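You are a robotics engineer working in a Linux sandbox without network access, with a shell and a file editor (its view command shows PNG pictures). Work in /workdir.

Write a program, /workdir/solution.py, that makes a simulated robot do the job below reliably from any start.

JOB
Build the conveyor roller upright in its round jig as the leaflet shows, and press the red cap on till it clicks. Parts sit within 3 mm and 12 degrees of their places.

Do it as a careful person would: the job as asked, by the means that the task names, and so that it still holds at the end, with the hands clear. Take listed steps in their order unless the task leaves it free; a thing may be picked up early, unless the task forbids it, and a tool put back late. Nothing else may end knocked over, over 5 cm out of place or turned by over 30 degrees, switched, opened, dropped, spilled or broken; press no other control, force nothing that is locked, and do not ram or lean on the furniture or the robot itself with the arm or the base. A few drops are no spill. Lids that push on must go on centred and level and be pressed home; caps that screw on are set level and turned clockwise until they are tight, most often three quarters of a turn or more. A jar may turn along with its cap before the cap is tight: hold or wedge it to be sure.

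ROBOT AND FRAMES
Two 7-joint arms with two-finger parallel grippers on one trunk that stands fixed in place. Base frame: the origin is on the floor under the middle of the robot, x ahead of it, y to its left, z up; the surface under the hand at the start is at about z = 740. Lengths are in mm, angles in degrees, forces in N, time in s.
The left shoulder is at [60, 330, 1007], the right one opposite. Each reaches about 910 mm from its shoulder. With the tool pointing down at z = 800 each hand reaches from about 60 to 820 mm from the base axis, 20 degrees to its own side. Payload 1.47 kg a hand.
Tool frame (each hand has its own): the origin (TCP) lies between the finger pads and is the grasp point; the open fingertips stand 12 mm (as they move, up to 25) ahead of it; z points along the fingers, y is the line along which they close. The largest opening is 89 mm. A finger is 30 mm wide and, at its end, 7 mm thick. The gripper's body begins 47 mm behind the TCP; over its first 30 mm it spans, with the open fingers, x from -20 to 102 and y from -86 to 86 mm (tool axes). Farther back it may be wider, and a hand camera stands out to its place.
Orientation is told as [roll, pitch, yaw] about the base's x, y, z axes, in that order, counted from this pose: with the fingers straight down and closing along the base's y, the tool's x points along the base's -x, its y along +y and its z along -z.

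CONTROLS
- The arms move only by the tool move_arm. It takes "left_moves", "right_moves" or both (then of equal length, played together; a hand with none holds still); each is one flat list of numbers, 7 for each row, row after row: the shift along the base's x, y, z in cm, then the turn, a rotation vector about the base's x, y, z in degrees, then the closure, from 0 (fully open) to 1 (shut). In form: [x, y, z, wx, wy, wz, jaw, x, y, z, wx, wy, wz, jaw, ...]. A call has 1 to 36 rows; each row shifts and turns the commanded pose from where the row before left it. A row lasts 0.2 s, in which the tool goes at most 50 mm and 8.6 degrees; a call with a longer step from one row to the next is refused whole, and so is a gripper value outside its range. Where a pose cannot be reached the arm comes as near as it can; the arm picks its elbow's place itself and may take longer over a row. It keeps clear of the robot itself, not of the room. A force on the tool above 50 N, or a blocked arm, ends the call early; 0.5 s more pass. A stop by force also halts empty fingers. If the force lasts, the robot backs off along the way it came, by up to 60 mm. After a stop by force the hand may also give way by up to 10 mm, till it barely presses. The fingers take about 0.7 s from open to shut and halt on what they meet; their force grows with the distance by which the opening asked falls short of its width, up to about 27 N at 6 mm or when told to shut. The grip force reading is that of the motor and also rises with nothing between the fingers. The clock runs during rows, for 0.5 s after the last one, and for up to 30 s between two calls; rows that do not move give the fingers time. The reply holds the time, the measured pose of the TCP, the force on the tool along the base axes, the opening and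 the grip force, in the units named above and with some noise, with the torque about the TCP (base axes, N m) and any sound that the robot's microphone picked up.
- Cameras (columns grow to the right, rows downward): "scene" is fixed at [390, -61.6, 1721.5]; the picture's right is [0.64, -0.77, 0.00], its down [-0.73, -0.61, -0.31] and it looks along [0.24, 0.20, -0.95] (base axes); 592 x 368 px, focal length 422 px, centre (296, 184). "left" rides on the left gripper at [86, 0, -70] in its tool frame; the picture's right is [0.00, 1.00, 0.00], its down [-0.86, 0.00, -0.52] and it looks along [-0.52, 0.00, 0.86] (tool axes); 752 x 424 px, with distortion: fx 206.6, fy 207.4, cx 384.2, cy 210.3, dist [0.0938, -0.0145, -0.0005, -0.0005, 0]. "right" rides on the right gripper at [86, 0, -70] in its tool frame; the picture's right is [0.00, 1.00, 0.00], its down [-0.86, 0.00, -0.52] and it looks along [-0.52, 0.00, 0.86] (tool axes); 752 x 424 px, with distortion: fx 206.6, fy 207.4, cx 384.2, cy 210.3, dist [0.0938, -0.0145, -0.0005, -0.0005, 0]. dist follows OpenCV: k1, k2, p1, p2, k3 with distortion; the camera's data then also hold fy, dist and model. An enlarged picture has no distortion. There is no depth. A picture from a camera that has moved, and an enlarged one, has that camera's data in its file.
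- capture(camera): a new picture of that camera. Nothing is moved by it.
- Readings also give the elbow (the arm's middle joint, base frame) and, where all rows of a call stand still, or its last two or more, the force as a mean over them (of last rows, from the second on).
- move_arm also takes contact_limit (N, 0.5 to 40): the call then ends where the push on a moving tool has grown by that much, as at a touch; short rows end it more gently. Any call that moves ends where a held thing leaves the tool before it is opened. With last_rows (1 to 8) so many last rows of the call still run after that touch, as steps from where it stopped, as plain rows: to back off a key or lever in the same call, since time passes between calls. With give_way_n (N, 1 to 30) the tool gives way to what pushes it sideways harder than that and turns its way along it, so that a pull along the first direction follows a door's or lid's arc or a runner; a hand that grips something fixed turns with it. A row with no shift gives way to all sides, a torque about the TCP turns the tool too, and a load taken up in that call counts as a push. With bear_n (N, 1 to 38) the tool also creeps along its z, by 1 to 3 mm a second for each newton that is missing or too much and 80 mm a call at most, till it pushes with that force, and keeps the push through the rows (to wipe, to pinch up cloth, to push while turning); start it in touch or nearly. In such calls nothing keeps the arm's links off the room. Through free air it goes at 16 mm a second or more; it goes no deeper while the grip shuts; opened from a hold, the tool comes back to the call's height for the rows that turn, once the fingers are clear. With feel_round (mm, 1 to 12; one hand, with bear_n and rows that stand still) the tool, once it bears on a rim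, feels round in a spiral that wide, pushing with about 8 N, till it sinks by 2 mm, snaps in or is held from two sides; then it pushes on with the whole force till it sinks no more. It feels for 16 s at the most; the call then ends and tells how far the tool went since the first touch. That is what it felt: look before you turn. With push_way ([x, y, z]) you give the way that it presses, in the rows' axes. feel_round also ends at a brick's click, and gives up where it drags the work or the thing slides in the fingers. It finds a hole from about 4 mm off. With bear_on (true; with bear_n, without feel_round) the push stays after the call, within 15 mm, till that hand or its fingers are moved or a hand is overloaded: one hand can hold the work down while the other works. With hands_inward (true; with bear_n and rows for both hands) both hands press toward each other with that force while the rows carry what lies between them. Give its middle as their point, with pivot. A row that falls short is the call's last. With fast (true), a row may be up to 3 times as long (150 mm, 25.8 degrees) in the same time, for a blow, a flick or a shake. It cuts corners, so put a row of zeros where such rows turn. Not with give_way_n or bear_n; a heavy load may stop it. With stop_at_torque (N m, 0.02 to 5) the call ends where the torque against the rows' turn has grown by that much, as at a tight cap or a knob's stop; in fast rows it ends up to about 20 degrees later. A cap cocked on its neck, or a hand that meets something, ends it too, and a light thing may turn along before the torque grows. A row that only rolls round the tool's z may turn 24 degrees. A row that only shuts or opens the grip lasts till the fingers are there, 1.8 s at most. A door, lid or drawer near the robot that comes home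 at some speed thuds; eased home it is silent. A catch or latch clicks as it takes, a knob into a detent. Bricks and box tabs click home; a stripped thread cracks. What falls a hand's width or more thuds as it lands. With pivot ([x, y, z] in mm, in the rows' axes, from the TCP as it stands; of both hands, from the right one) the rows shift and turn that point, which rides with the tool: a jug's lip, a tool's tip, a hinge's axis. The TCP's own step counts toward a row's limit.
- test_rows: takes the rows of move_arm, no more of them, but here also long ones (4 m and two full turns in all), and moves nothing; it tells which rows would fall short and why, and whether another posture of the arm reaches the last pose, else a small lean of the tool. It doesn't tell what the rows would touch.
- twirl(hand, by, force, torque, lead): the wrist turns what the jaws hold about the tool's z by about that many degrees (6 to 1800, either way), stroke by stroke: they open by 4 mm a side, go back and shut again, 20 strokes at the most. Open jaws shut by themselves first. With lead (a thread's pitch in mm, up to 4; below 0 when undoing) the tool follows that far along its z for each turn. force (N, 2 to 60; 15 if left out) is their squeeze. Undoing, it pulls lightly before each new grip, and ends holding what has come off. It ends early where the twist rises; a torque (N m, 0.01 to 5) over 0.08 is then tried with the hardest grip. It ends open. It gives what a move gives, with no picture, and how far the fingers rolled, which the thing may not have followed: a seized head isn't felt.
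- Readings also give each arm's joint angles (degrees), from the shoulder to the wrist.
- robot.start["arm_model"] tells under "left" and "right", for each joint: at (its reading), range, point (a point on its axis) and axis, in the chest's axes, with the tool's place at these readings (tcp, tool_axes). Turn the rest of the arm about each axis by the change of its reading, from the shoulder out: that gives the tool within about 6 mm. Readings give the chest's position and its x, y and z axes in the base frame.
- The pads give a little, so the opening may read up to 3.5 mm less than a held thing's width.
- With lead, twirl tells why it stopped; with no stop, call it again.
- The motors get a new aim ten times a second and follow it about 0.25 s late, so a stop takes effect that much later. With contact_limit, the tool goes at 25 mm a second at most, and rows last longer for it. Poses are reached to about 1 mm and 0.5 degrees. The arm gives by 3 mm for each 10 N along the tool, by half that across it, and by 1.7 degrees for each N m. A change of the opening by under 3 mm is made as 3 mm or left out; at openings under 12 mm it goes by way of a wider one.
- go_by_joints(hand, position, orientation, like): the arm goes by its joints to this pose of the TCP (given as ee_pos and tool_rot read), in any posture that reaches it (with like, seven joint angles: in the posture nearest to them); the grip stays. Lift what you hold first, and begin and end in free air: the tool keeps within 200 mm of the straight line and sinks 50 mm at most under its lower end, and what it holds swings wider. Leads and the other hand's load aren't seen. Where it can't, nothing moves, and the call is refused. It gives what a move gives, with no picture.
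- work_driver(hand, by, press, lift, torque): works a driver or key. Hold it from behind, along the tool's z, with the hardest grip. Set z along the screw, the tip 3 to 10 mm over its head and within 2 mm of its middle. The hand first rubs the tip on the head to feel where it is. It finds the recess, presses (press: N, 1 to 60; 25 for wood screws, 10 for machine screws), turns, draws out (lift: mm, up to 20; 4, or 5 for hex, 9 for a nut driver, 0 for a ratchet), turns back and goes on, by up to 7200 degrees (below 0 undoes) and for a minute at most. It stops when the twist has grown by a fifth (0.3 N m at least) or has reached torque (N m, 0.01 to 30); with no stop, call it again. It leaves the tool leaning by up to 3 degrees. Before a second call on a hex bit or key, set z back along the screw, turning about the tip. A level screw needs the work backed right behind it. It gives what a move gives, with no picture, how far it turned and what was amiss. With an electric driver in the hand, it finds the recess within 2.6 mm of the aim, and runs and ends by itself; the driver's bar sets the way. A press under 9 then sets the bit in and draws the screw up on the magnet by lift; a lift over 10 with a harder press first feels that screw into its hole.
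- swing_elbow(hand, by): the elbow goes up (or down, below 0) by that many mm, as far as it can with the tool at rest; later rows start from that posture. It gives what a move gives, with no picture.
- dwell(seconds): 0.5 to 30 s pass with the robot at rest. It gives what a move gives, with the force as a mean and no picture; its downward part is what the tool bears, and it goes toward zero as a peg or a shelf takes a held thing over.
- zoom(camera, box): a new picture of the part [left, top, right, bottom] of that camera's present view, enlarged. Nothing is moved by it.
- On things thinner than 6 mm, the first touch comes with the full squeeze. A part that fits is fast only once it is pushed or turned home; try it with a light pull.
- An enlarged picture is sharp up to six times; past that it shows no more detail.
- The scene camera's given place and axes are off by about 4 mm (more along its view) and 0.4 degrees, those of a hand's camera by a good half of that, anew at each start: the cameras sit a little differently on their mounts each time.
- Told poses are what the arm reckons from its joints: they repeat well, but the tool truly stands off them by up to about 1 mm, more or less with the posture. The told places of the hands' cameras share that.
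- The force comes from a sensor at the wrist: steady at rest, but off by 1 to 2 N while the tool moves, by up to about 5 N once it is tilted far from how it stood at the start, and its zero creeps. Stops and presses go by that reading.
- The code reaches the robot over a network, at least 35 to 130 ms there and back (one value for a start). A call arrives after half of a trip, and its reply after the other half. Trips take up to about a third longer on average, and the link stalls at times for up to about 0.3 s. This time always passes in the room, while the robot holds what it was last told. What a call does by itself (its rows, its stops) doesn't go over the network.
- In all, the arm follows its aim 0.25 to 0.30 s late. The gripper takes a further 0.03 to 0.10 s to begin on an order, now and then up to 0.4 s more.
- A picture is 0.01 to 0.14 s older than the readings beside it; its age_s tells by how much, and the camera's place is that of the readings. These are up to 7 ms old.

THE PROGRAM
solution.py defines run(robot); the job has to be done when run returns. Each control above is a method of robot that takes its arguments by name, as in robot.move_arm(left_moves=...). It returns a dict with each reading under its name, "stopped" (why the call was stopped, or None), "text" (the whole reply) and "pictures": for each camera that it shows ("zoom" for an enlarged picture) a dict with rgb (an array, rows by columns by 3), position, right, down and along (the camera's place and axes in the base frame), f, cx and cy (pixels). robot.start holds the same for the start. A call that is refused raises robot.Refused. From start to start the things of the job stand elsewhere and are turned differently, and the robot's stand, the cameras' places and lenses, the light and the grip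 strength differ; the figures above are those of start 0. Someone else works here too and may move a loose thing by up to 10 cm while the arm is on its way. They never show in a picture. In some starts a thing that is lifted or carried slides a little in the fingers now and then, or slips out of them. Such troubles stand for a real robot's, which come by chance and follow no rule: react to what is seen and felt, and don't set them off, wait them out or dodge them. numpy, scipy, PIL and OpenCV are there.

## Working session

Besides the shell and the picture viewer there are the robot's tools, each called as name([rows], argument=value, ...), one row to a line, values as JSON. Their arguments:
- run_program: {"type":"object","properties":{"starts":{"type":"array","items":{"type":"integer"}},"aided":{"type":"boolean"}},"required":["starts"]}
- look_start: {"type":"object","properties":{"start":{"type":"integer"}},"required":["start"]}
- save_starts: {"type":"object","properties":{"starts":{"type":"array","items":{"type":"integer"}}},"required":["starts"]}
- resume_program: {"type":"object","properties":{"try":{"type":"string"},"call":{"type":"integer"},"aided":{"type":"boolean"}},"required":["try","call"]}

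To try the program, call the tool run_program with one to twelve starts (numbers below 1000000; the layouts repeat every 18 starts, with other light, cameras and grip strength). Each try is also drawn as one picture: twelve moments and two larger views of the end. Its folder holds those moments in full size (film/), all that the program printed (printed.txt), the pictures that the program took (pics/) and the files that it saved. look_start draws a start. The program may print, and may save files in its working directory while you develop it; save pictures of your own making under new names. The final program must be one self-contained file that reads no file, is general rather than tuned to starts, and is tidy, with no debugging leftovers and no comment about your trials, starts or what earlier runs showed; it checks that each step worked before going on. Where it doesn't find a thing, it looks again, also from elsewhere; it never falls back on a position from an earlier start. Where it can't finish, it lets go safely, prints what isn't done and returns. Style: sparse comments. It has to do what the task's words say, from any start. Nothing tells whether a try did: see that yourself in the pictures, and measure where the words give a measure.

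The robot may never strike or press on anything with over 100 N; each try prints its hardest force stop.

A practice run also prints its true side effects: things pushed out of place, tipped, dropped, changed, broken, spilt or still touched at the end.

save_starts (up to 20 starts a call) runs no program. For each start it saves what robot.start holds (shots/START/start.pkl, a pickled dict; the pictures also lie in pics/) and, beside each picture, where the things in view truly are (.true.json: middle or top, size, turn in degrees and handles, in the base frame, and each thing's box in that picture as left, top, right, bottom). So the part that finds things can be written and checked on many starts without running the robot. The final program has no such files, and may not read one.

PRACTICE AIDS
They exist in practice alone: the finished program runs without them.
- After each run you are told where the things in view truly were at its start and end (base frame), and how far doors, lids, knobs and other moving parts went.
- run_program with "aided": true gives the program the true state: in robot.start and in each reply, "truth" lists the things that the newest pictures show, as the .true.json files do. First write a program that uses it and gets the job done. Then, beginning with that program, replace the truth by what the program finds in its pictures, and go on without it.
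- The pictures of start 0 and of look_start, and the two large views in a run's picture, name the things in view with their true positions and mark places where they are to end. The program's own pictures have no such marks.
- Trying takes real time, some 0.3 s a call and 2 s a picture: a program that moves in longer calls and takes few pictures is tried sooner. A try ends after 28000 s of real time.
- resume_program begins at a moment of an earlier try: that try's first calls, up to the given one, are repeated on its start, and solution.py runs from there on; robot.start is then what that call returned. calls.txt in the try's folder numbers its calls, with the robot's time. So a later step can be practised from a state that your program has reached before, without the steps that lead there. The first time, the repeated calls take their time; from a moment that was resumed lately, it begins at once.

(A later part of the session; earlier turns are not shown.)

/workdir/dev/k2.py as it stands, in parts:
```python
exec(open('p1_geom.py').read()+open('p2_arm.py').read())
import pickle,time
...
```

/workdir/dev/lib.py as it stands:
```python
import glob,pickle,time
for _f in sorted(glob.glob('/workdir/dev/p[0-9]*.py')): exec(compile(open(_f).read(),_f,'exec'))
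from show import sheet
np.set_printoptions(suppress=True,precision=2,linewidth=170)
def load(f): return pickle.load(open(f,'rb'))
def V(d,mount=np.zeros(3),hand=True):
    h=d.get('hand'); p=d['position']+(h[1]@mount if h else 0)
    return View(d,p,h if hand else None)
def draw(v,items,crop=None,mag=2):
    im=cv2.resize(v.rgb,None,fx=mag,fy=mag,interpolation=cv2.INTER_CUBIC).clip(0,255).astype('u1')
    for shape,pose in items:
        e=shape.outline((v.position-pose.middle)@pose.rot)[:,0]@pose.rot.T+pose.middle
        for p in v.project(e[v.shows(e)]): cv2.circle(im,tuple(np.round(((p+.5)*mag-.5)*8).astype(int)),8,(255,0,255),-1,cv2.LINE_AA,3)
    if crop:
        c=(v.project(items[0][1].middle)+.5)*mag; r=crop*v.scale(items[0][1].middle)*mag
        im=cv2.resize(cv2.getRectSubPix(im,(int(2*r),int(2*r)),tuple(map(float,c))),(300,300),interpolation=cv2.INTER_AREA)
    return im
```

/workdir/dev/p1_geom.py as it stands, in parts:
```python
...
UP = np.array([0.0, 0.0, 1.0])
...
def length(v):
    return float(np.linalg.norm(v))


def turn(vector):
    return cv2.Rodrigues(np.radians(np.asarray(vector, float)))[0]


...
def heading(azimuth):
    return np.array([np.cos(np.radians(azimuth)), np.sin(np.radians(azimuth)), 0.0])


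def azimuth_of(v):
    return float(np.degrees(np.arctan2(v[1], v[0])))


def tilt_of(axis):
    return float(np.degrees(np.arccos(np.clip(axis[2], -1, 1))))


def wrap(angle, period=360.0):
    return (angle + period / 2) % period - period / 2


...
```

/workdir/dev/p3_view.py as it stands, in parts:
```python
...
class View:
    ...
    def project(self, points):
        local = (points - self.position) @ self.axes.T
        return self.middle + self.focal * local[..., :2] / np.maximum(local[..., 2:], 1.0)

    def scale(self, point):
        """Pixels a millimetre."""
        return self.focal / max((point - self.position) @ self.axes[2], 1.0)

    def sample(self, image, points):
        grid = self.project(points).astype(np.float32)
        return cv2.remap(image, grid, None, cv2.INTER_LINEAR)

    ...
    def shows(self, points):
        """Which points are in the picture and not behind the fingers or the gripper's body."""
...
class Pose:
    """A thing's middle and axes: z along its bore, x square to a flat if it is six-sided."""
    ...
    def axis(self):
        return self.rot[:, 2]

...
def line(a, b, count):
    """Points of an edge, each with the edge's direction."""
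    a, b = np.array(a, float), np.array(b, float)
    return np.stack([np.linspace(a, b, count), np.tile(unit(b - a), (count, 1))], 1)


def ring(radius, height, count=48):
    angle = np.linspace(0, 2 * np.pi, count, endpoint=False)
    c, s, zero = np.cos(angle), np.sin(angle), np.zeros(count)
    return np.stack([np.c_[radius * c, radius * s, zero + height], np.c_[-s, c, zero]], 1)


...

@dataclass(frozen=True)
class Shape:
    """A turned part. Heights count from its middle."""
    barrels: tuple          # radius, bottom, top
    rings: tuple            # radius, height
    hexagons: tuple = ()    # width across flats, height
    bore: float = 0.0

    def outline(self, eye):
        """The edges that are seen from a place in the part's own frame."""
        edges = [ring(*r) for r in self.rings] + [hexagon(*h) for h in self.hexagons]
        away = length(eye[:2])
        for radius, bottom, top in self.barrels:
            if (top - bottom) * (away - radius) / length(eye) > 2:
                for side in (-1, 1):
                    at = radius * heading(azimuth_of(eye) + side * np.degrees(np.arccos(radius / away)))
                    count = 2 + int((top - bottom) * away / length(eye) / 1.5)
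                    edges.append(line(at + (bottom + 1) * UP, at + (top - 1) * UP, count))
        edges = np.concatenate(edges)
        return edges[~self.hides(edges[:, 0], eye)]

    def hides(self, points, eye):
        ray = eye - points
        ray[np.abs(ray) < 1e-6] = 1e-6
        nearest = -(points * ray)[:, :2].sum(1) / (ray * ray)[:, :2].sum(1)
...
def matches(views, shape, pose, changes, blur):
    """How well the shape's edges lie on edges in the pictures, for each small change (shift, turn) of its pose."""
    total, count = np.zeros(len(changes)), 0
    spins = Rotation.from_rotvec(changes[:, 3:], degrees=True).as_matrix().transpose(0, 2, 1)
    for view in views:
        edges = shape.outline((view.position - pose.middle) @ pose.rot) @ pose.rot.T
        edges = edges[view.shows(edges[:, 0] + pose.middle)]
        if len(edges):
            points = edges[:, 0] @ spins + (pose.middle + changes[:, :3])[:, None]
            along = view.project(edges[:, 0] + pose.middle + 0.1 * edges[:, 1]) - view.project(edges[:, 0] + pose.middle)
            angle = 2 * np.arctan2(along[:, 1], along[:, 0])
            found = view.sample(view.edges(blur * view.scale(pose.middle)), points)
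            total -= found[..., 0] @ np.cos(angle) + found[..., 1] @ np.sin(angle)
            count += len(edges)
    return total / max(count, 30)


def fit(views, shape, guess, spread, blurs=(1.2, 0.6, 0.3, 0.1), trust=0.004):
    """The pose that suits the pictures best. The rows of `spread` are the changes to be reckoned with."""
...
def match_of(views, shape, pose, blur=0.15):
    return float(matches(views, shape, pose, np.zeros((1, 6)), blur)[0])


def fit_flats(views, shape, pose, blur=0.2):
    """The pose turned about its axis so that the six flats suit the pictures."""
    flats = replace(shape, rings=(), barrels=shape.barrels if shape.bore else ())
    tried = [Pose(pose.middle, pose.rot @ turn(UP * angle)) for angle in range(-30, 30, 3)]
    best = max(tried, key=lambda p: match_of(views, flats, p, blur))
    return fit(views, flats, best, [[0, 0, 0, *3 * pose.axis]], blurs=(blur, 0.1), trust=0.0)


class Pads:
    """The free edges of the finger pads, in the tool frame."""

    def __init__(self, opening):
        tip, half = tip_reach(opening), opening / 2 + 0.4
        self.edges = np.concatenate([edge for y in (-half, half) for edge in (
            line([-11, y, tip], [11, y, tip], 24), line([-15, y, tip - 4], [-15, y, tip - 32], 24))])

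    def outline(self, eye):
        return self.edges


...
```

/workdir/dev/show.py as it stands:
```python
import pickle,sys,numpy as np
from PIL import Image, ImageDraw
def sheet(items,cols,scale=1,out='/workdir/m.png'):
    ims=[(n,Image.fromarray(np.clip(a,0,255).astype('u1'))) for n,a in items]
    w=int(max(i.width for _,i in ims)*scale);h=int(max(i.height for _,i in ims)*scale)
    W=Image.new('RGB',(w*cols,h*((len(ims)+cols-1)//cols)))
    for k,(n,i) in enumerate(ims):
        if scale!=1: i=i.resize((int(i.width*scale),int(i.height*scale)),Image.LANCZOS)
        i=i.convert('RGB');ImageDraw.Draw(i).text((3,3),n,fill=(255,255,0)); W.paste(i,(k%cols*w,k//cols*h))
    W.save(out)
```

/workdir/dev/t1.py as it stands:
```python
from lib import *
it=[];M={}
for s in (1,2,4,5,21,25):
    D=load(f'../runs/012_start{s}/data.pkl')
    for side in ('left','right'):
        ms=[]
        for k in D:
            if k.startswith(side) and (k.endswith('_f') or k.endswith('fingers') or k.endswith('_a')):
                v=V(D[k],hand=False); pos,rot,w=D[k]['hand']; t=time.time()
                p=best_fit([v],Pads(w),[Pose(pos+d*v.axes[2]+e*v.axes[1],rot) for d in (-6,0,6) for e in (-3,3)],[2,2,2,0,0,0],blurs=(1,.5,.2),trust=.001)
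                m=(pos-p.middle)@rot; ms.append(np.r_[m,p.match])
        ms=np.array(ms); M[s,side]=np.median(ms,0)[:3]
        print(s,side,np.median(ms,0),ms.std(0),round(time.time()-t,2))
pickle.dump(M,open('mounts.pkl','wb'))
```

```bash
cd /workdir/dev; python3 - <<'E'
s=open('p3_view.py').read()
s=s.replace("opening / 2 + 0.4","opening / 2 + 0.5")
s=s.replace('''    hexagons: tuple = ()    # width across flats, height
    bore: float = 0.0
''','''    hexagons: tuple = ()    # width across flats, height
    bore: float = 0.0
    teeth: tuple = ()       # count, root radius, tip radius, height of the faces
    prism: tuple = ()       # width across flats, bottom, top
''')
s=s.replace('''        away = length(eye[:2])
        for radius, bottom, top in self.barrels:
            if (top - bottom) * (away - radius) / length(eye) > 2:
                for side in (-1, 1):
                    at = radius * heading(azimuth_of(eye) + side * np.degrees(np.arccos(radius / away)))
                    count = 2 + int((top - bottom) * away / length(eye) / 1.5)
                    edges.append(line(at + (bottom + 1) * UP, at + (top - 1) * UP, count))
        edges = np.concatenate(edges)
''','''        away = length(eye[:2])
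        uprights = [(radius, azimuth_of(eye) + side * np.degrees(np.arccos(radius / away)), bottom, top)
                    for radius, bottom, top in self.barrels if away > radius for side in (-1, 1)]
        if self.prism:
            uprights += [(self.prism[0] / np.sqrt(3), angle, *self.prism[1:]) for angle in range(30, 360, 60)]
        for radius, angle, bottom, top in uprights:
            count = int(min((top - bottom) * away / length(eye) / 1.2, 40))
            if count > 1:
                edges.append(line(*(radius * heading(angle) + z * UP for z in (bottom + 1, top - 1)), count))
        if self.teeth:
            edges.append(toothed(*self.teeth) * np.array([1, 1, np.sign(eye[2])]))
        edges = np.concatenate(edges)
''')
s=s.replace('''        for radius, bottom, top in self.barrels:
            enter, leave''','''        cores = ((self.prism[0] / 2 + 0.4, *self.prism[1:]),) if self.prism else ()
        for radius, bottom, top in self.barrels + cores:
            enter, leave''')
s=s.replace('''@dataclass(frozen=True)
class Shape:''','''@lru_cache
def toothed(count, root, tip, height):
    flanks = [line([root + 0.8, side * 1.7, height], [tip - 0.6, side * 0.95, height], 2) for side in (-1, 1)]
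    tooth = np.concatenate(flanks + [ring(tip, height, 1), ring(root, height, 1) @ turn(UP * 180 / count)])
    return np.concatenate([tooth @ turn(UP * 360 * k / count) for k in range(count)])


@dataclass(frozen=True)
class Shape:''')
a=s.index('def fit_flats'); b=s.index('class Pads')
s=s[:a]+'''def fit_flats(views, shape, pose):
    """Finds how a six-sided thing is turned, and fits it anew."""
    angles = np.arange(-90, 90, 3.0) if shape.teeth else np.arange(-30, 30, 3.0)
    pose = max((Pose(pose.middle, pose.rot @ turn(UP * angle)) for angle in angles),
               key=lambda turned: match_of(views, shape, turned, 0.25))
    return fit(views, shape, pose, along(pose.rot, [0.3, 0.3, 0.5, 1.5, 1.5, 2]), blurs=(0.25, 0.1))


def along(rot, spread):
    """Shifts along, and turns about, the given axes."""
    return np.diag(spread) @ np.kron(np.eye(2), rot.T)


'''+s[b:]
s=s.replace("            along = view.project","            way = view.project").replace("np.arctan2(along[:, 1], along[:, 0])","np.arctan2(way[:, 1], way[:, 0])")
s=s.replace('''    def scale(self, point):''','''    def onto(self, pixels, z):
        """Where the lines of sight through pixels meet a level plane."""
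        rays = (pixels - self.middle) / self.focal @ self.axes[:2] + self.axes[2]
        return self.position + rays * (z - self.position[2]) / rays[..., 2:]

    def scale(self, point):''')
open('p3_view.py','w').write(s)
s=open('p1_geom.py').read()
s=s.replace("replace\n","replace\nfrom functools import lru_cache\n",1)
open('p1_geom.py','w').write(s)
E
cat > p4_parts.py <<'E'


# ---------------------------------------------------------------- the parts

@dataclass(frozen=True)
class Part:
    name: str
    colour: str
    width: float
    height: float
    shape: Shape
    reversible: bool = True

    @property
    def six_sided(self):
        return bool(self.shape.hexagons)


def both_ends(*pairs):
    return tuple((size, side * height) for size, height in pairs for side in (1, -1))


def tube(name, colour, width, height, bore):
    outer, half = width / 2, height / 2
    return Part(name, colour, width, height,
                Shape(((outer, -half, half),), both_ends((outer, half - 0.6), (bore / 2, half)), bore=bore / 2))


WHEEL = Part("black wheel", "black", 50, 14, Shape(
    ((25, -3.5, 3.5), (10.5, -7, 7)), both_ends((25, 4), (21, 5), (20, 3.5), (10.5, 7)), both_ends((10.5, 7)), 5.8))
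GEAR = Part("orange gear", "orange", 42, 16, Shape(
    ((17.5, -5, 5), (10.5, -8, 8)), both_ends((10.5, 8)), both_ends((10.5, 8)), 5.8, teeth=(20, 17.6, 21.6, 5)))
LONG_SPACER = tube("white spacer", "white", 19, 36, 12.2)
SHORT_SPACER = tube("blue spacer", "blue", 19, 22, 12.2)
BUSH = tube("yellow bush", "yellow", 22, 14, 8.5)
CAP = Part("red cap", "red", 16, 14, Shape(
    ((8, -7, 4.5), (5, 4.5, 7)), ((8, -7), (8, 4.5), (5, 7), (4, -7))), reversible=False)
JIG = Part("jig", "grey", 90, 41, Shape(
    ((45, -20.5, -4), (16, -4, 20)), ((45, -20.5), (45, -4), (15.6, 20.5), (5, 20.5))), reversible=False)
SHAFT = Part("shaft", "grey", 11.5, 165, Shape(
    ((4.9, -80.5, -60.5), (9, -60.5, -56.5), (4, 59.5, 80)), ((3, -82.5), (9, -60.5), (9, -56.5), (2.6, 82.5)),
    prism=(10, -56.5, 55.5)), reversible=False)
SHAFT_TOP = Shape((), ((2.6, 0),), ((10, -27),))
STACK = (WHEEL, LONG_SPACER, WHEEL, SHORT_SPACER, WHEEL, GEAR, BUSH, CAP)
COLLAR = 4.0
BOTTOM_PIN = 22.0
BOARD_THICKNESS = 6.0
BOARD_COLOUR = np.array([0.42, 0.57, 0.49], np.float32)
HUES = {"red": -3, "orange": 26, "yellow": 54, "blue": 217}


# ---------------------------------------------------------------- finding parts

def greenish(view):
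    red, green, blue = cv2.split(cv2.GaussianBlur(view.rgb, (0, 0), 1.0))
    return (green * green > 1.27 * red * blue) & (green > 1.08 * red) & (green > blue) & (green > 35)


def coloured(view, colour):
    """The pixels of a colour, judged against the board's green."""
    board = greenish(view)
    if colour == "grey":
        return ~board
    gain = BOARD_COLOUR / np.median(view.rgb[board], 0) if board.mean() > 0.03 else np.float32(1 / 255)
    hue, saturation, value = cv2.split(cv2.cvtColor(cv2.GaussianBlur(view.rgb, (0, 0), 0.7) * gain, cv2.COLOR_RGB2HSV))
    if colour == "black":
        return (value < 0.4) & (saturation < 0.4) & ~(board & (value > 0.25))
    if colour == "white":
        return (value > 0.72) & (saturation < 0.2)
    reach = {"red": 17, "orange": 12, "yellow": 16, "blue": 20}[colour]
    return (np.abs(wrap(hue - HUES[colour])) < reach) & (saturation > 0.38) & (value > 0.15)


def spots(view, part, floor, count):
    """The pixels where a patch of the part's colour and size stands out most."""
    scale = view.scale(view.onto(view.size / 2, floor))
    size = max(3, int(13 * scale) | 1)
    mask = coloured(view, part.colour).astype(np.uint8)
    mask = cv2.morphologyEx(mask, cv2.MORPH_CLOSE, cv2.getStructuringElement(cv2.MORPH_ELLIPSE, (size, size)))
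    radius = scale * part.width / 2
    inner, outer = (ndimage.gaussian_filter(mask.astype(np.float32), share * radius) for share in (0.6, 1.3))
    contrast = inner - outer
    peaks = np.argwhere((contrast == ndimage.maximum_filter(contrast, int(2 * radius))) & (contrast > 0.13))
    return [peak[::-1].astype(float) for peak in sorted(peaks, key=lambda peak: -contrast[tuple(peak)])[:count]]


def upright_guesses(view, part, pixel, floor):
    tall = part.height > 1.5 * part.width
    return [Pose(view.onto(pixel, floor + part.height / 2 + rise) - rise * UP)
            for rise in ((0, part.height / 2) if tall else (0,))]


def other_guesses(view, part, pixel, floor):
    """The part propped on an edge, on its side or upside down."""
    ways = [(18, azimuth) for azimuth in (0, 90, 180, 270)]
    ways += [(90, azimuth) for azimuth in range(0, 180 if part.reversible else 360, 30)]
    ways += [] if part.reversible else [(180, 0)]
    return [Pose(view.onto(pixel, floor + (part.width if tilt == 90 else part.height) / 2),
                 turn(tilt * heading(azimuth + 90))) for tilt, azimuth in ways]


def fit_part(views, part, guess, shift=2.5, tilt=7.0):
    spin = 6 if part.shape.teeth else 0
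    pose = fit(views, replace(part.shape, hexagons=()), guess, along(guess.rot, [shift] * 3 + [tilt, tilt, spin]))
    if part.reversible and pose.axis[2] < 0:
        pose.rot = pose.rot @ turn([180, 0, 0])
    return pose
E
python3 t1.py >/dev/null
cat > t5.py <<'E'
from lib import *
M=load('mounts.pkl')
K={'wheel':WHEEL,'gear':GEAR,'white':LONG_SPACER,'blue sp':SHORT_SPACER,'bush':BUSH,'cap':CAP,'jig':JIG}
good={};bad={}
t0=time.time()
for s in (1,2,4,5,21,25):
    D=load(f'../runs/012_start{s}/data.pkl')
    for side in ('left','right'):
        v=V(D[side+'_survey'],M[s,side])
        for n,part in K.items():
            T=[np.array(t['centre']) for t in D['truth'] if n in t['name']]; seen=set()
            for i,px in enumerate(spots(v,part,746,8)):
                p=max((fit_part([v],part,g) for g in upright_guesses(v,part,px,746)),key=lambda p:p.match)
                d=[length((p.middle-t)[:2]) for t in T]
                if min(d)<15: good.setdefault(n,[]).append((round(p.match,2),i,round(min(d),1))); seen.add(int(np.argmin(d)))
                else: bad.setdefault(n,[]).append((round(p.match,2),i,s,side[0],tuple(np.round(p.middle[:2]).astype(int).tolist())))
            for j,t in enumerate(T):
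                if j not in seen and v.shows(t[None])[0]: print('missed',s,side,n,t,v.project(t))
for n in K: print(n,'good',sorted(good[n])[:6],max(g[2] for g in good[n]),'\n   bad',len(bad.get(n,[])),sorted(bad.get(n,[]))[-4:])
print(time.time()-t0)
E
python3 t5.py
```

```text
wheel good [(0.4, 4, 1.7), (0.42, 2, 0.8), (0.45, 1, 0.9), (0.45, 1, 1.9), (0.47, 0, 1.1), (0.48, 0, 1.1)] 4.5 
   bad 71 [(0.29, 7, 5, 'l', (422, 80)), (0.32, 4, 21, 'r', (465, -137)), (0.42, 7, 1, 'l', (415, 131)), (0.51, 7, 21, 'r', (649, 150))]
gear good [(0.15, 0, 1.0), (0.18, 0, 4.1), (0.21, 0, 1.2), (0.23, 0, 0.9), (0.24, 0, 0.1), (0.24, 0, 1.5)] 8.2 
   bad 0 []
white good [(0.64, 5, 2.0), (0.69, 5, 0.6), (0.71, 0, 5.4), (0.72, 6, 1.8), (0.73, 0, 4.2), (0.74, 5, 1.3)] 8.7 
   bad 65 [(0.33, 2, 25, 'r', (673, -73)), (0.34, 0, 25, 'l', (541, 310)), (0.35, 3, 5, 'l', (490, 271)), (0.39, 2, 21, 'l', (541, 269))]
blue sp good [(0.68, 0, 1.5), (0.68, 0, 2.8), (0.7, 0, 1.2), (0.71, 0, 1.0), (0.72, 0, 1.2), (0.72, 0, 5.0)] 5.2 
   bad 0 []
bush good [(0.56, 0, 4.1), (0.74, 0, 1.2), (0.74, 0, 1.4), (0.76, 0, 2.1), (0.77, 0, 2.2), (0.78, 0, 4.1)] 4.1 
   bad 0 []
cap good [(0.59, 0, 0.4), (0.6, 0, 1.0), (0.61, 0, 2.3), (0.63, 0, 1.6), (0.65, 0, 1.7), (0.66, 0, 1.8)] 2.3 
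   bad 0 []
jig good [(0.66, 0, 2.7), (0.67, 0, 0.8), (0.67, 0, 2.6), (0.68, 0, 1.0), (0.68, 0, 1.4), (0.68, 0, 1.9)] 2.7 
   bad 60 [(0.35, 1, 21, 'l', (482, -185)), (0.35, 1, 21, 'r', (483, 162)), (0.35, 2, 25, 'l', (483, -178)), (0.37, 2, 2, 'r', (426, 67))]
25.491352081298828
```

```bash
cd /workdir/dev; cat >> p4_parts.py <<'E'


def shaft_guesses(view, floor, count=3):
    """Both ways round along the thin streaks that differ most from the board."""
    board = greenish(view)
    if board.mean() < 0.03:
        return []
    z, pitch = floor + 20, 1.5
    middle = view.onto(view.size / 2, z)
    steps = np.arange(-280, 281) * pitch
    points = middle + np.stack([*np.meshgrid(steps, steps, indexing="ij"), np.zeros((len(steps),) * 2)], -1)
    unlike = np.linalg.norm(view.rgb / np.median(view.rgb[board], 0) - 1, axis=2).clip(0, 0.5).astype(np.float32)
    flat = view.sample(np.maximum(unlike, np.float32(0.5) * ~board), points)
    flat[~view.shows(points)] = 0.5
    offsets = np.stack(np.meshgrid(*[np.arange(-60, 61) * pitch] * 2, indexing="ij"), -1)
    found = []
    for azimuth in range(0, 180, 4):
        ahead, aside = offsets @ heading(azimuth)[:2], offsets @ heading(azimuth + 90)[:2]
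        strips = [np.float32((np.abs(ahead) < 78) & (np.abs(aside - at) < 3.5)) for at in (0, -14, 14)]
        streak, left, right = (cv2.filter2D(flat, -1, strip / strip.sum()) for strip in strips)
        contrast = streak - np.maximum(left, right)
        peak = np.unravel_index(contrast.argmax(), contrast.shape)
        found.append((contrast[peak], azimuth, points[peak]))
    guesses = []
    for contrast, azimuth, point in sorted(found, key=lambda f: -f[0]):
        if contrast > 0.05 and len(guesses) < 2 * count and all(length(g.middle - point) > 50 for g in guesses):
            guesses += [Pose(point, lying(azimuth + way)) for way in (0, 180)]
    return guesses


def lying(azimuth):
    return np.column_stack([UP, heading(azimuth - 90), heading(azimuth)])


def fit_lying_shaft(views, guess):
    rough = max((fit(views, SHAFT.shape, Pose(guess.at(shift), guess.rot), along(guess.rot, [5, 2, 4, 1.5, 0.7, 4]))
                 for shift in (-9, 0, 9)), key=lambda pose: pose.match)
    return fit(views, SHAFT.shape, rough, along(rough.rot, [2, 0.5, 1.5, 0.3, 0.7, 4]), blurs=(0.6, 0.3, 0.1))
E
cat > t6.py <<'E'
from lib import *
M=load('mounts.pkl')
K={'wheel':WHEEL,'gear':GEAR,'white':LONG_SPACER,'blue':SHORT_SPACER,'bush':BUSH,'cap':CAP,'jig':JIG}
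it=[];res={}
for s in (1,2,4,5,21,25):
    D=load(f'../runs/012_start{s}/data.pkl')
    T=np.array(D['truth'][1]['centre'])
    for side in ('left','right'):
        v=V(D[side+'_survey'],M[s,side]);t=time.time()
        r=[fit_lying_shaft([v],g) for g in shaft_guesses(v,746,2)]
        print(s,side,[(round(p.match,2),np.round(p.middle-T).astype(int).tolist(),round(azimuth_of(p.axis))) for p in r],round(time.time()-t,1))
    for k in D:
        if not k.endswith('_a'): continue
        m=M[s,k.split('_')[0]];vs=[V(D[k[:-1]+'b'],m),V(D[k],m)]
        if 'shaft' in k:
            r=[fit_lying_shaft(vs,Pose(T+[2,3,-2],lying(a))) for a in (-88,92)]
            print('  close',[(round(p.match,2),p.middle-T,p.axis,round(tilt_of(p.rot[:,0]),1)) for p in r])
            if s<5: it.append((k,draw(vs[1],[(SHAFT.shape,r[0])],mag=3)[380:880,450:1850]))
            continue
        n=[n for n in K if n in k][0]; part=K[n]; Tt=D['truth'][int(k[-3])]
        px=min(spots(vs[1],part,746,6),key=lambda p:length(p-vs[1].project(np.array(Tt['centre']))))
        r=[fit_part(vs,part,g) for g in upright_guesses(vs[1],part,px,746)+(other_guesses(vs[1],part,px,746) if s in (1,2,4) else [])]
        ok=lambda p:abs(tilt_of(p.axis)-Tt['tilt'])<3 and length(p.middle-Tt['centre'])<2.5
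        b=max(r,key=lambda p:p.match); w=max([p.match for p in r if not ok(p)],default=0)
        f=fit_flats(vs,part.shape,b) if part.six_sided else b
        res.setdefault(n,[]).append((s,Tt['tilt'],bool(ok(r[0])),bool(ok(b)),round(b.match,2),round(w,2),round(f.match,2),round(tilt_of(f.axis),1),round(float(wrap(azimuth_of(f.rot[:,0])-Tt['yaw'],60)),1) if part.six_sided else '',round(float((f.middle-Tt['centre'])[2]),1)))
for n in res: print(n,*res[n][:11],sep='\n  ')
sheet(it,1)
E
python3 t6.py
```

```text
1 left [(0.16, [-64, 272, 8], 94), (0.14, [-60, 275, 7], -90), (0.22, [1, 2, -4], 86), (0.22, [0, 4, -1], -96)] 5.3
1 right [(0.35, [2, 2, -1], 90), (0.39, [1, -1, 3], -89), (0.14, [3, 83, -1], 76), (0.14, [3, 87, -5], -104)] 5.2
  close [(0.46, array([ 0.41,  0.66, -0.3 ]), array([ 0., -1.,  0.]), 1.2), (0.34, array([ 0.31,  0.77, -0.88]), array([ 0.,  1., -0.]), 3.3)]
2 left [(0.12, [-56, 246, 2], 94), (0.12, [-55, 244, 6], -87), (0.22, [2, 5, 0], 86), (0.22, [0, 5, 4], -96)] 5.0
2 right [(0.28, [1, -2, 1], 90), (0.38, [0, -3, 3], -90), (0.08, [180, -133, -7], 160), (0.08, [181, -131, -2], -19)] 4.8
  close [(0.47, array([ 0.48, -0.19, -0.23]), array([-0.  , -1.  ,  0.01]), 0.6), (0.37, array([ 0.35,  0.4 , -1.49]), array([ 0.  ,  1.  , -0.01]), 3.2)]
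4 left [(0.19, [-54, 301, 4], 90), (0.16, [-54, 300, 6], -94), (0.21, [1, 6, 4], 96), (0.31, [2, 0, -1], -90)] 5.5
4 right [(0.24, [0, 4, -5], 91), (0.39, [0, 4, -4], -89), (0.04, [88, -43, -2], 107), (0.06, [84, -22, -8], -72)] 5.6
  close [(0.47, array([0.83, 0.34, 0.4 ]), array([ 0.  , -1.  , -0.01]), 1.2), (0.36, array([0.64, 0.82, 0.5 ]), array([0., 1., 0.]), 0.8)]
5 left [(0.17, [-59, 269, -5], 87), (0.19, [-58, 255, 7], -93), (0.22, [1, 5, -4], 86), (0.22, [-1, 4, -5], -96)] 5.1
5 right [(0.25, [1, 1, -1], 91), (0.37, [1, 2, -4], -90), (0.03, [178, -89, 7], 72), (0.04, [172, -91, 6], -107)] 5.1
  close [(0.46, array([ 0.21, -0.18, -0.24]), array([-0., -1., -0.]), 3.2), (0.34, array([0.14, 1.4 , 1.28]), array([0., 1., 0.]), 0.3)]
21 left [(0.22, [-64, 276, 12], 90), (0.28, [-64, 272, 11], -90), (0.21, [2, 2, 0], 86), (0.23, [1, 3, -2], -96)] 5.6
21 right [(0.25, [0, 2, -4], 91), (0.39, [1, 3, -6], -90), (0.09, [60, 125, 0], 145), (0.11, [60, 125, 0], -34)] 4.7
  close [(0.49, array([0.37, 0.28, 0.  ]), array([ 0.  , -1.  , -0.01]), 0.5), (0.35, array([0.29, 1.09, 0.13]), array([-0.,  1., -0.]), 1.1)]
25 left [(0.14, [-59, 261, -1], 91), (0.28, [-65, 254, 6], -89), (0.2, [-2, 24, 2], 82), (0.19, [-1, 19, -1], -98)] 4.6
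25 right [(0.34, [1, 2, -3], 90), (0.42, [0, 2, -4], -90), (0.06, [207, -66, 1], 21), (0.09, [216, -67, -2], -161)] 4.1
  close [(0.5, array([ 0.11, -0.04, -0.37]), array([ 0.  , -1.  , -0.01]), 1.9), (0.39, array([-0.25,  0.41, -0.48]), array([-0.,  1.,  0.]), 2.9)]
wheel
  (1, 0, True, True, 0.69, 0.25, 0.65, 0.1, -0.3, -0.9)
  (1, 0, True, True, 0.77, 0.26, 0.7, 0.3, 0.6, -1.0)
  (1, 0, True, True, 0.77, 0.23, 0.69, 0.3, 1.2, -0.3)
  (2, 0, True, True, 0.64, 0.18, 0.6, 0.2, -0.2, -0.4)
  (2, 0, True, True, 0.72, 0.18, 0.68, 0.1, 0.9, -0.3)
  (2, 0, True, True, 0.72, 0.15, 0.67, 0.4, 0.2, -0.3)
  (4, 0, True, True, 0.66, 0.12, 0.63, 0.3, 0.1, 0.1)
  (4, 0, True, True, 0.7, 0.14, 0.64, 0.4, 0.3, -0.2)
  (4, 15, True, True, 0.73, 0.17, 0.7, 14.9, -0.1, -0.3)
  (5, 0, True, True, 0.78, 0, 0.73, 0.5, 0.0, 0.1)
  (5, 0, True, True, 0.78, 0, 0.72, 0.4, -0.7, 0.6)
white
  (1, 0, True, True, 0.82, 0.61, 0.82, 0.2, '', -0.5)
  (2, 0, True, True, 0.77, 0.13, 0.77, 0.5, '', 0.6)
  (4, 0, True, True, 0.83, 0.13, 0.83, 0.2, '', -0.8)
  (5, 0, True, True, 0.78, 0, 0.78, 0.1, '', -0.3)
  (21, 0, True, True, 0.79, 0, 0.79, 0.3, '', 0.3)
  (25, 0, False, True, 0.71, 0.68, 0.71, 0.3, '', -0.8)
cap
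  (1, 0, True, True, 0.86, 0.54, 0.86, 0.3, '', -0.7)
  (2, 0, True, True, 0.87, 0.55, 0.87, 0.4, '', 0.9)
  (4, 0, True, True, 0.87, 0.55, 0.87, 0.3, '', 0.4)
  (5, 0, True, True, 0.84, 0, 0.84, 0.1, '', 1.0)
  (21, 0, True, True, 0.88, 0, 0.88, 0.4, '', 0.6)
  (25, 0, True, True, 0.88, 0, 0.88, 0.7, '', -0.8)
jig
  (1, 0, True, True, 0.76, 0.37, 0.76, 0.3, '', 0.9)
  (2, 0, True, True, 0.7, 0.36, 0.7, 0.3, '', 0.6)
  (4, 0, True, True, 0.69, 0.28, 0.69, 0.3, '', 1.2)
  (5, 0, True, True, 0.77, 0, 0.77, 0.2, '', 1.8)
  (21, 0, True, True, 0.7, 0, 0.7, 0.2, '', 1.4)
  (25, 0, True, True, 0.75, 0, 0.75, 0.8, '', -0.8)
blue
  (1, 0, True, True, 0.71, 0.6, 0.71, 0.8, '', 0.1)
  (2, 0, True, True, 0.64, 0.62, 0.64, 0.5, '', -0.3)
  (4, 0, True, True, 0.71, 0.22, 0.71, 0.4, '', -0.3)
  (5, 0, True, True, 0.67, 0, 0.67, 0.6, '', 0.4)
  (21, 0, True, True, 0.71, 0, 0.71, 0.1, '', 0.7)
  (25, 0, True, True, 0.64, 0, 0.64, 0.8, '', -0.7)
gear
  (1, 0, True, True, 0.32, 0.16, 0.44, 0.9, 1.2, -0.0)
  (2, 17, True, True, 0.25, 0.21, 0.35, 17.2, 0.5, 0.6)
  (4, 0, True, True, 0.29, 0.17, 0.43, 0.9, -1.3, -0.6)
  (5, 0, True, True, 0.3, 0, 0.42, 0.4, 1.5, -0.3)
  (21, 0, True, True, 0.29, 0, 0.43, 0.5, -1.0, 0.6)
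  (25, 0, True, True, 0.27, 0, 0.41, 1.1, 0.1, -1.1)
bush
  (1, 24, False, False, 0.63, 0.63, 0.63, 18.3, '', 1.1)
  (2, 0, True, True, 0.74, 0.26, 0.74, 1.0, '', 0.3)
  (4, 0, True, True, 0.74, 0.28, 0.74, 0.6, '', 0.7)
  (5, 0, True, True, 0.72, 0, 0.72, 1.1, '', 0.3)
  (21, 0, True, True, 0.73, 0, 0.73, 0.2, '', 0.1)
  (25, 0, True, True, 0.83, 0, 0.83, 0.4, '', -0.2)
```

View /workdir/m.png

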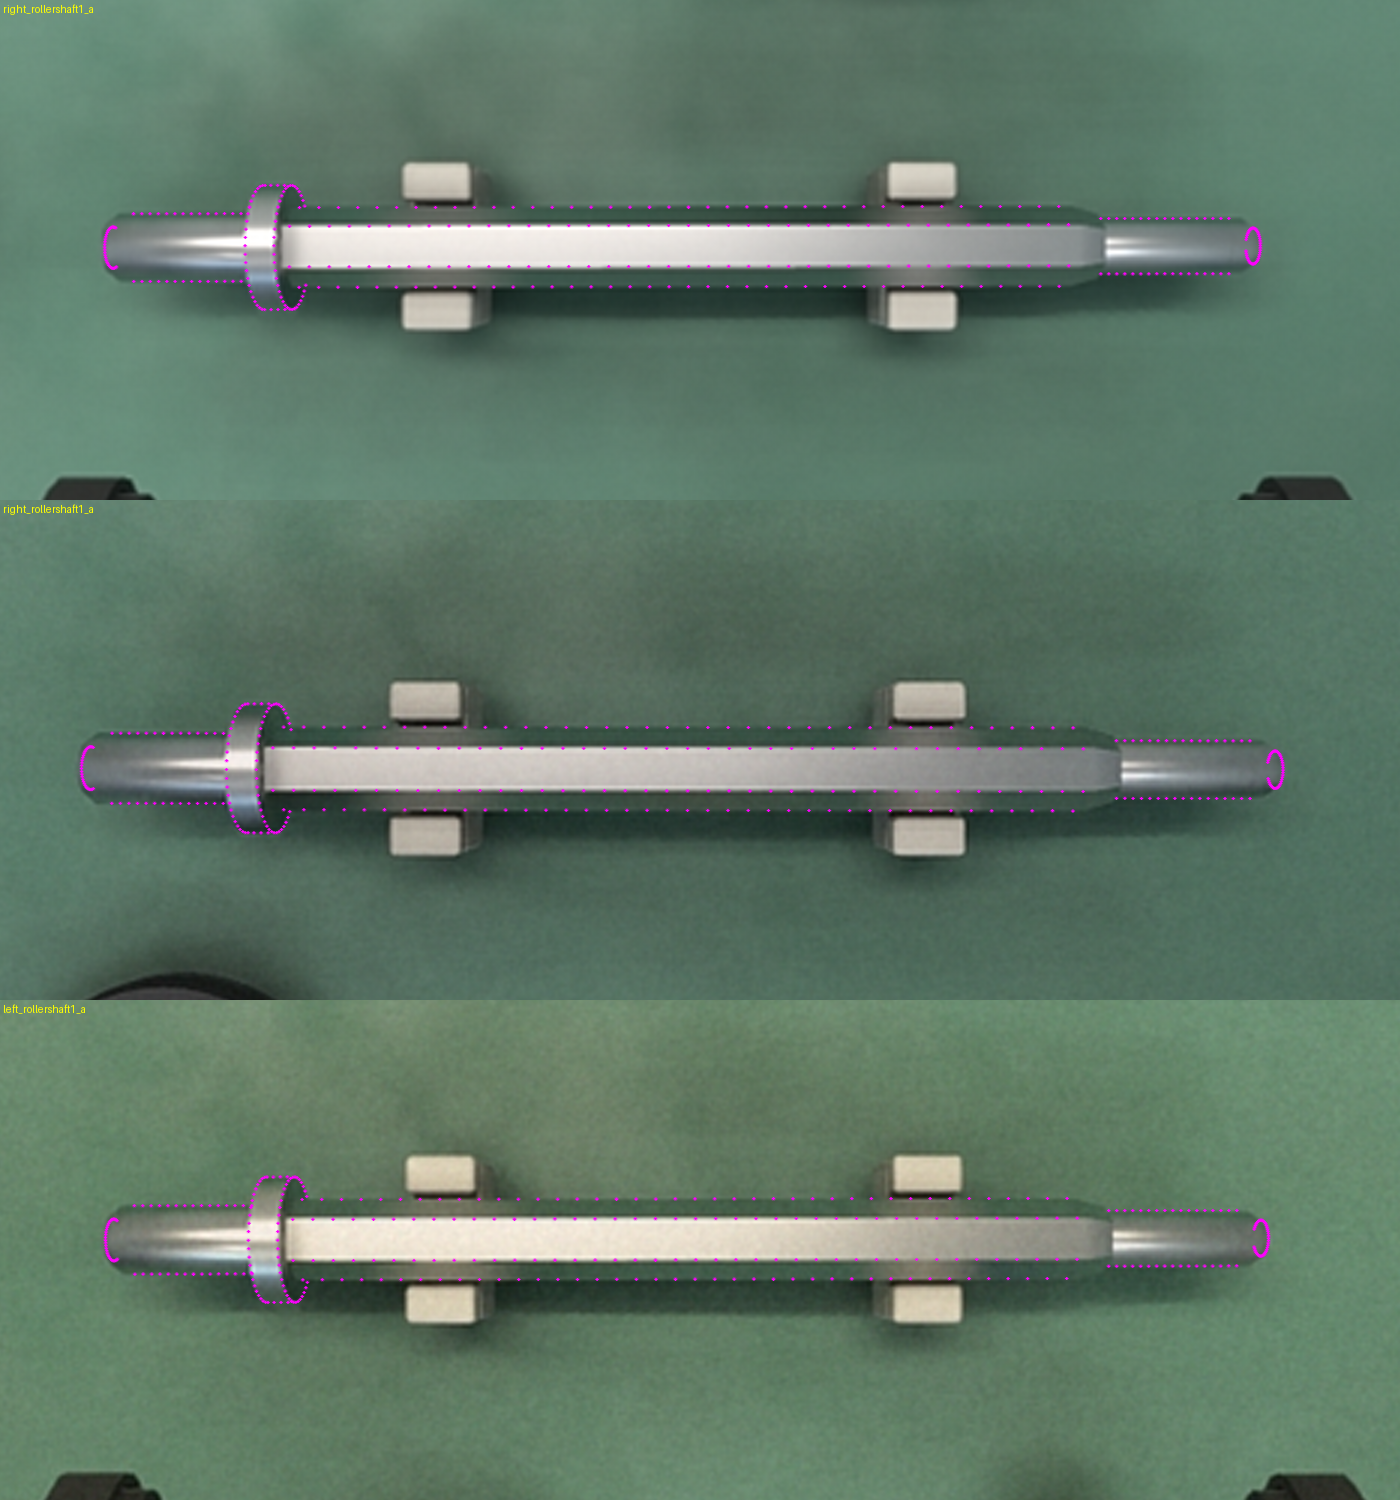

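```bash
cd /workdir/dev; python3 - <<'E'
import pickle,numpy as np
S=pickle.load(open('../shots/0/start.pkl','rb')); m=S['arm_model']['left']
print(m['range']); P=np.array(m['point']); print(np.linalg.norm(np.diff(P,axis=0),axis=1), np.linalg.norm(np.array(m['tcp'])-P[5]))
E
tail -25 ../runs/010_start0/calls.txt | cut -c1-200; grep -i -h "stopped\|sound" ../runs/0{07,08,09,10}_start0/printed.txt | cut -c1-260 | head
```

```text
[[-175.0, 175.0], [-116.0, 118.0], [-175.0, 175.0], [-3.0, 181.0], [-175.0, 175.0], [-95.0, 178.0], [-175.0, 175.0]]
[  0.         292.9828152   52.45054814 351.20780174   0.
 123.16874604] 258.1949650942094
126 139.5 s move_arm
127 140.9 s move_arm
128 142.3 s move_arm
129 143.7 s move_arm
130 145.1 s move_arm
131 146.5 s move_arm
132 147.9 s move_arm
133 149.3 s move_arm
134 150.7 s move_arm
135 152.1 s move_arm
136 152.1 s zoom
137 152.4 s zoom
138 153.8 s move_arm
139 155.1 s move_arm
140 156.2 s move_arm
141 157.4 s move_arm
142 158.6 s move_arm
143 159.8 s move_arm
144 161.0 s move_arm
145 162.2 s move_arm
146 162.2 s zoom
147 162.5 s zoom
148 164.5 s move_arm
149 166.2 s move_arm
150 166.4 s zoom
down t 42.6 p [599.5, -12.9, 781.3] rot [0.0, -22.1, 90.0] F [0.0, -0.1, -0.1] T [0.04, 0.0, 0.0] w 32.0 gf 0.1 q [40.2, 59.3, -3.2, 57.1, -14.8, 78.1, -46.8] STOP stopped in row 2 (left hand): the force on the tool changed by as much as was asked; the command
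insert t 59.8 p [697.5, 37.6, 850.0] rot [0.5, 68.2, 156.1] F [0.4, 0.4, 0.4] T [0.05, 0.12, -0.07] w 11.5 gf 26.3 q [7.8, 50.4, 23.0, 111.6, 6.7, -48.6, -21.1] STOP stopped in row 14 (left hand): the force on the tool changed by as much as was asked; the comm
stopped in row 14 (left hand): the force on the tool changed by as much as was asked; the commanded pose now lies on the row's line, as far along as the tool got
touch t 82.4 p [582.2, 186.3, 770.6] rot [-0.1, 47.3, 164.9] F [0.6, 0.3, 1.1] T [-0.01, 0.12, -0.03] w 65.9 gf 0.0 q [31.4, 36.1, -18.4, 141.5, -9.0, -44.2, 15.3] STOP stopped in row 15 (left hand): the force on the tool changed by as much as was asked; the c
```

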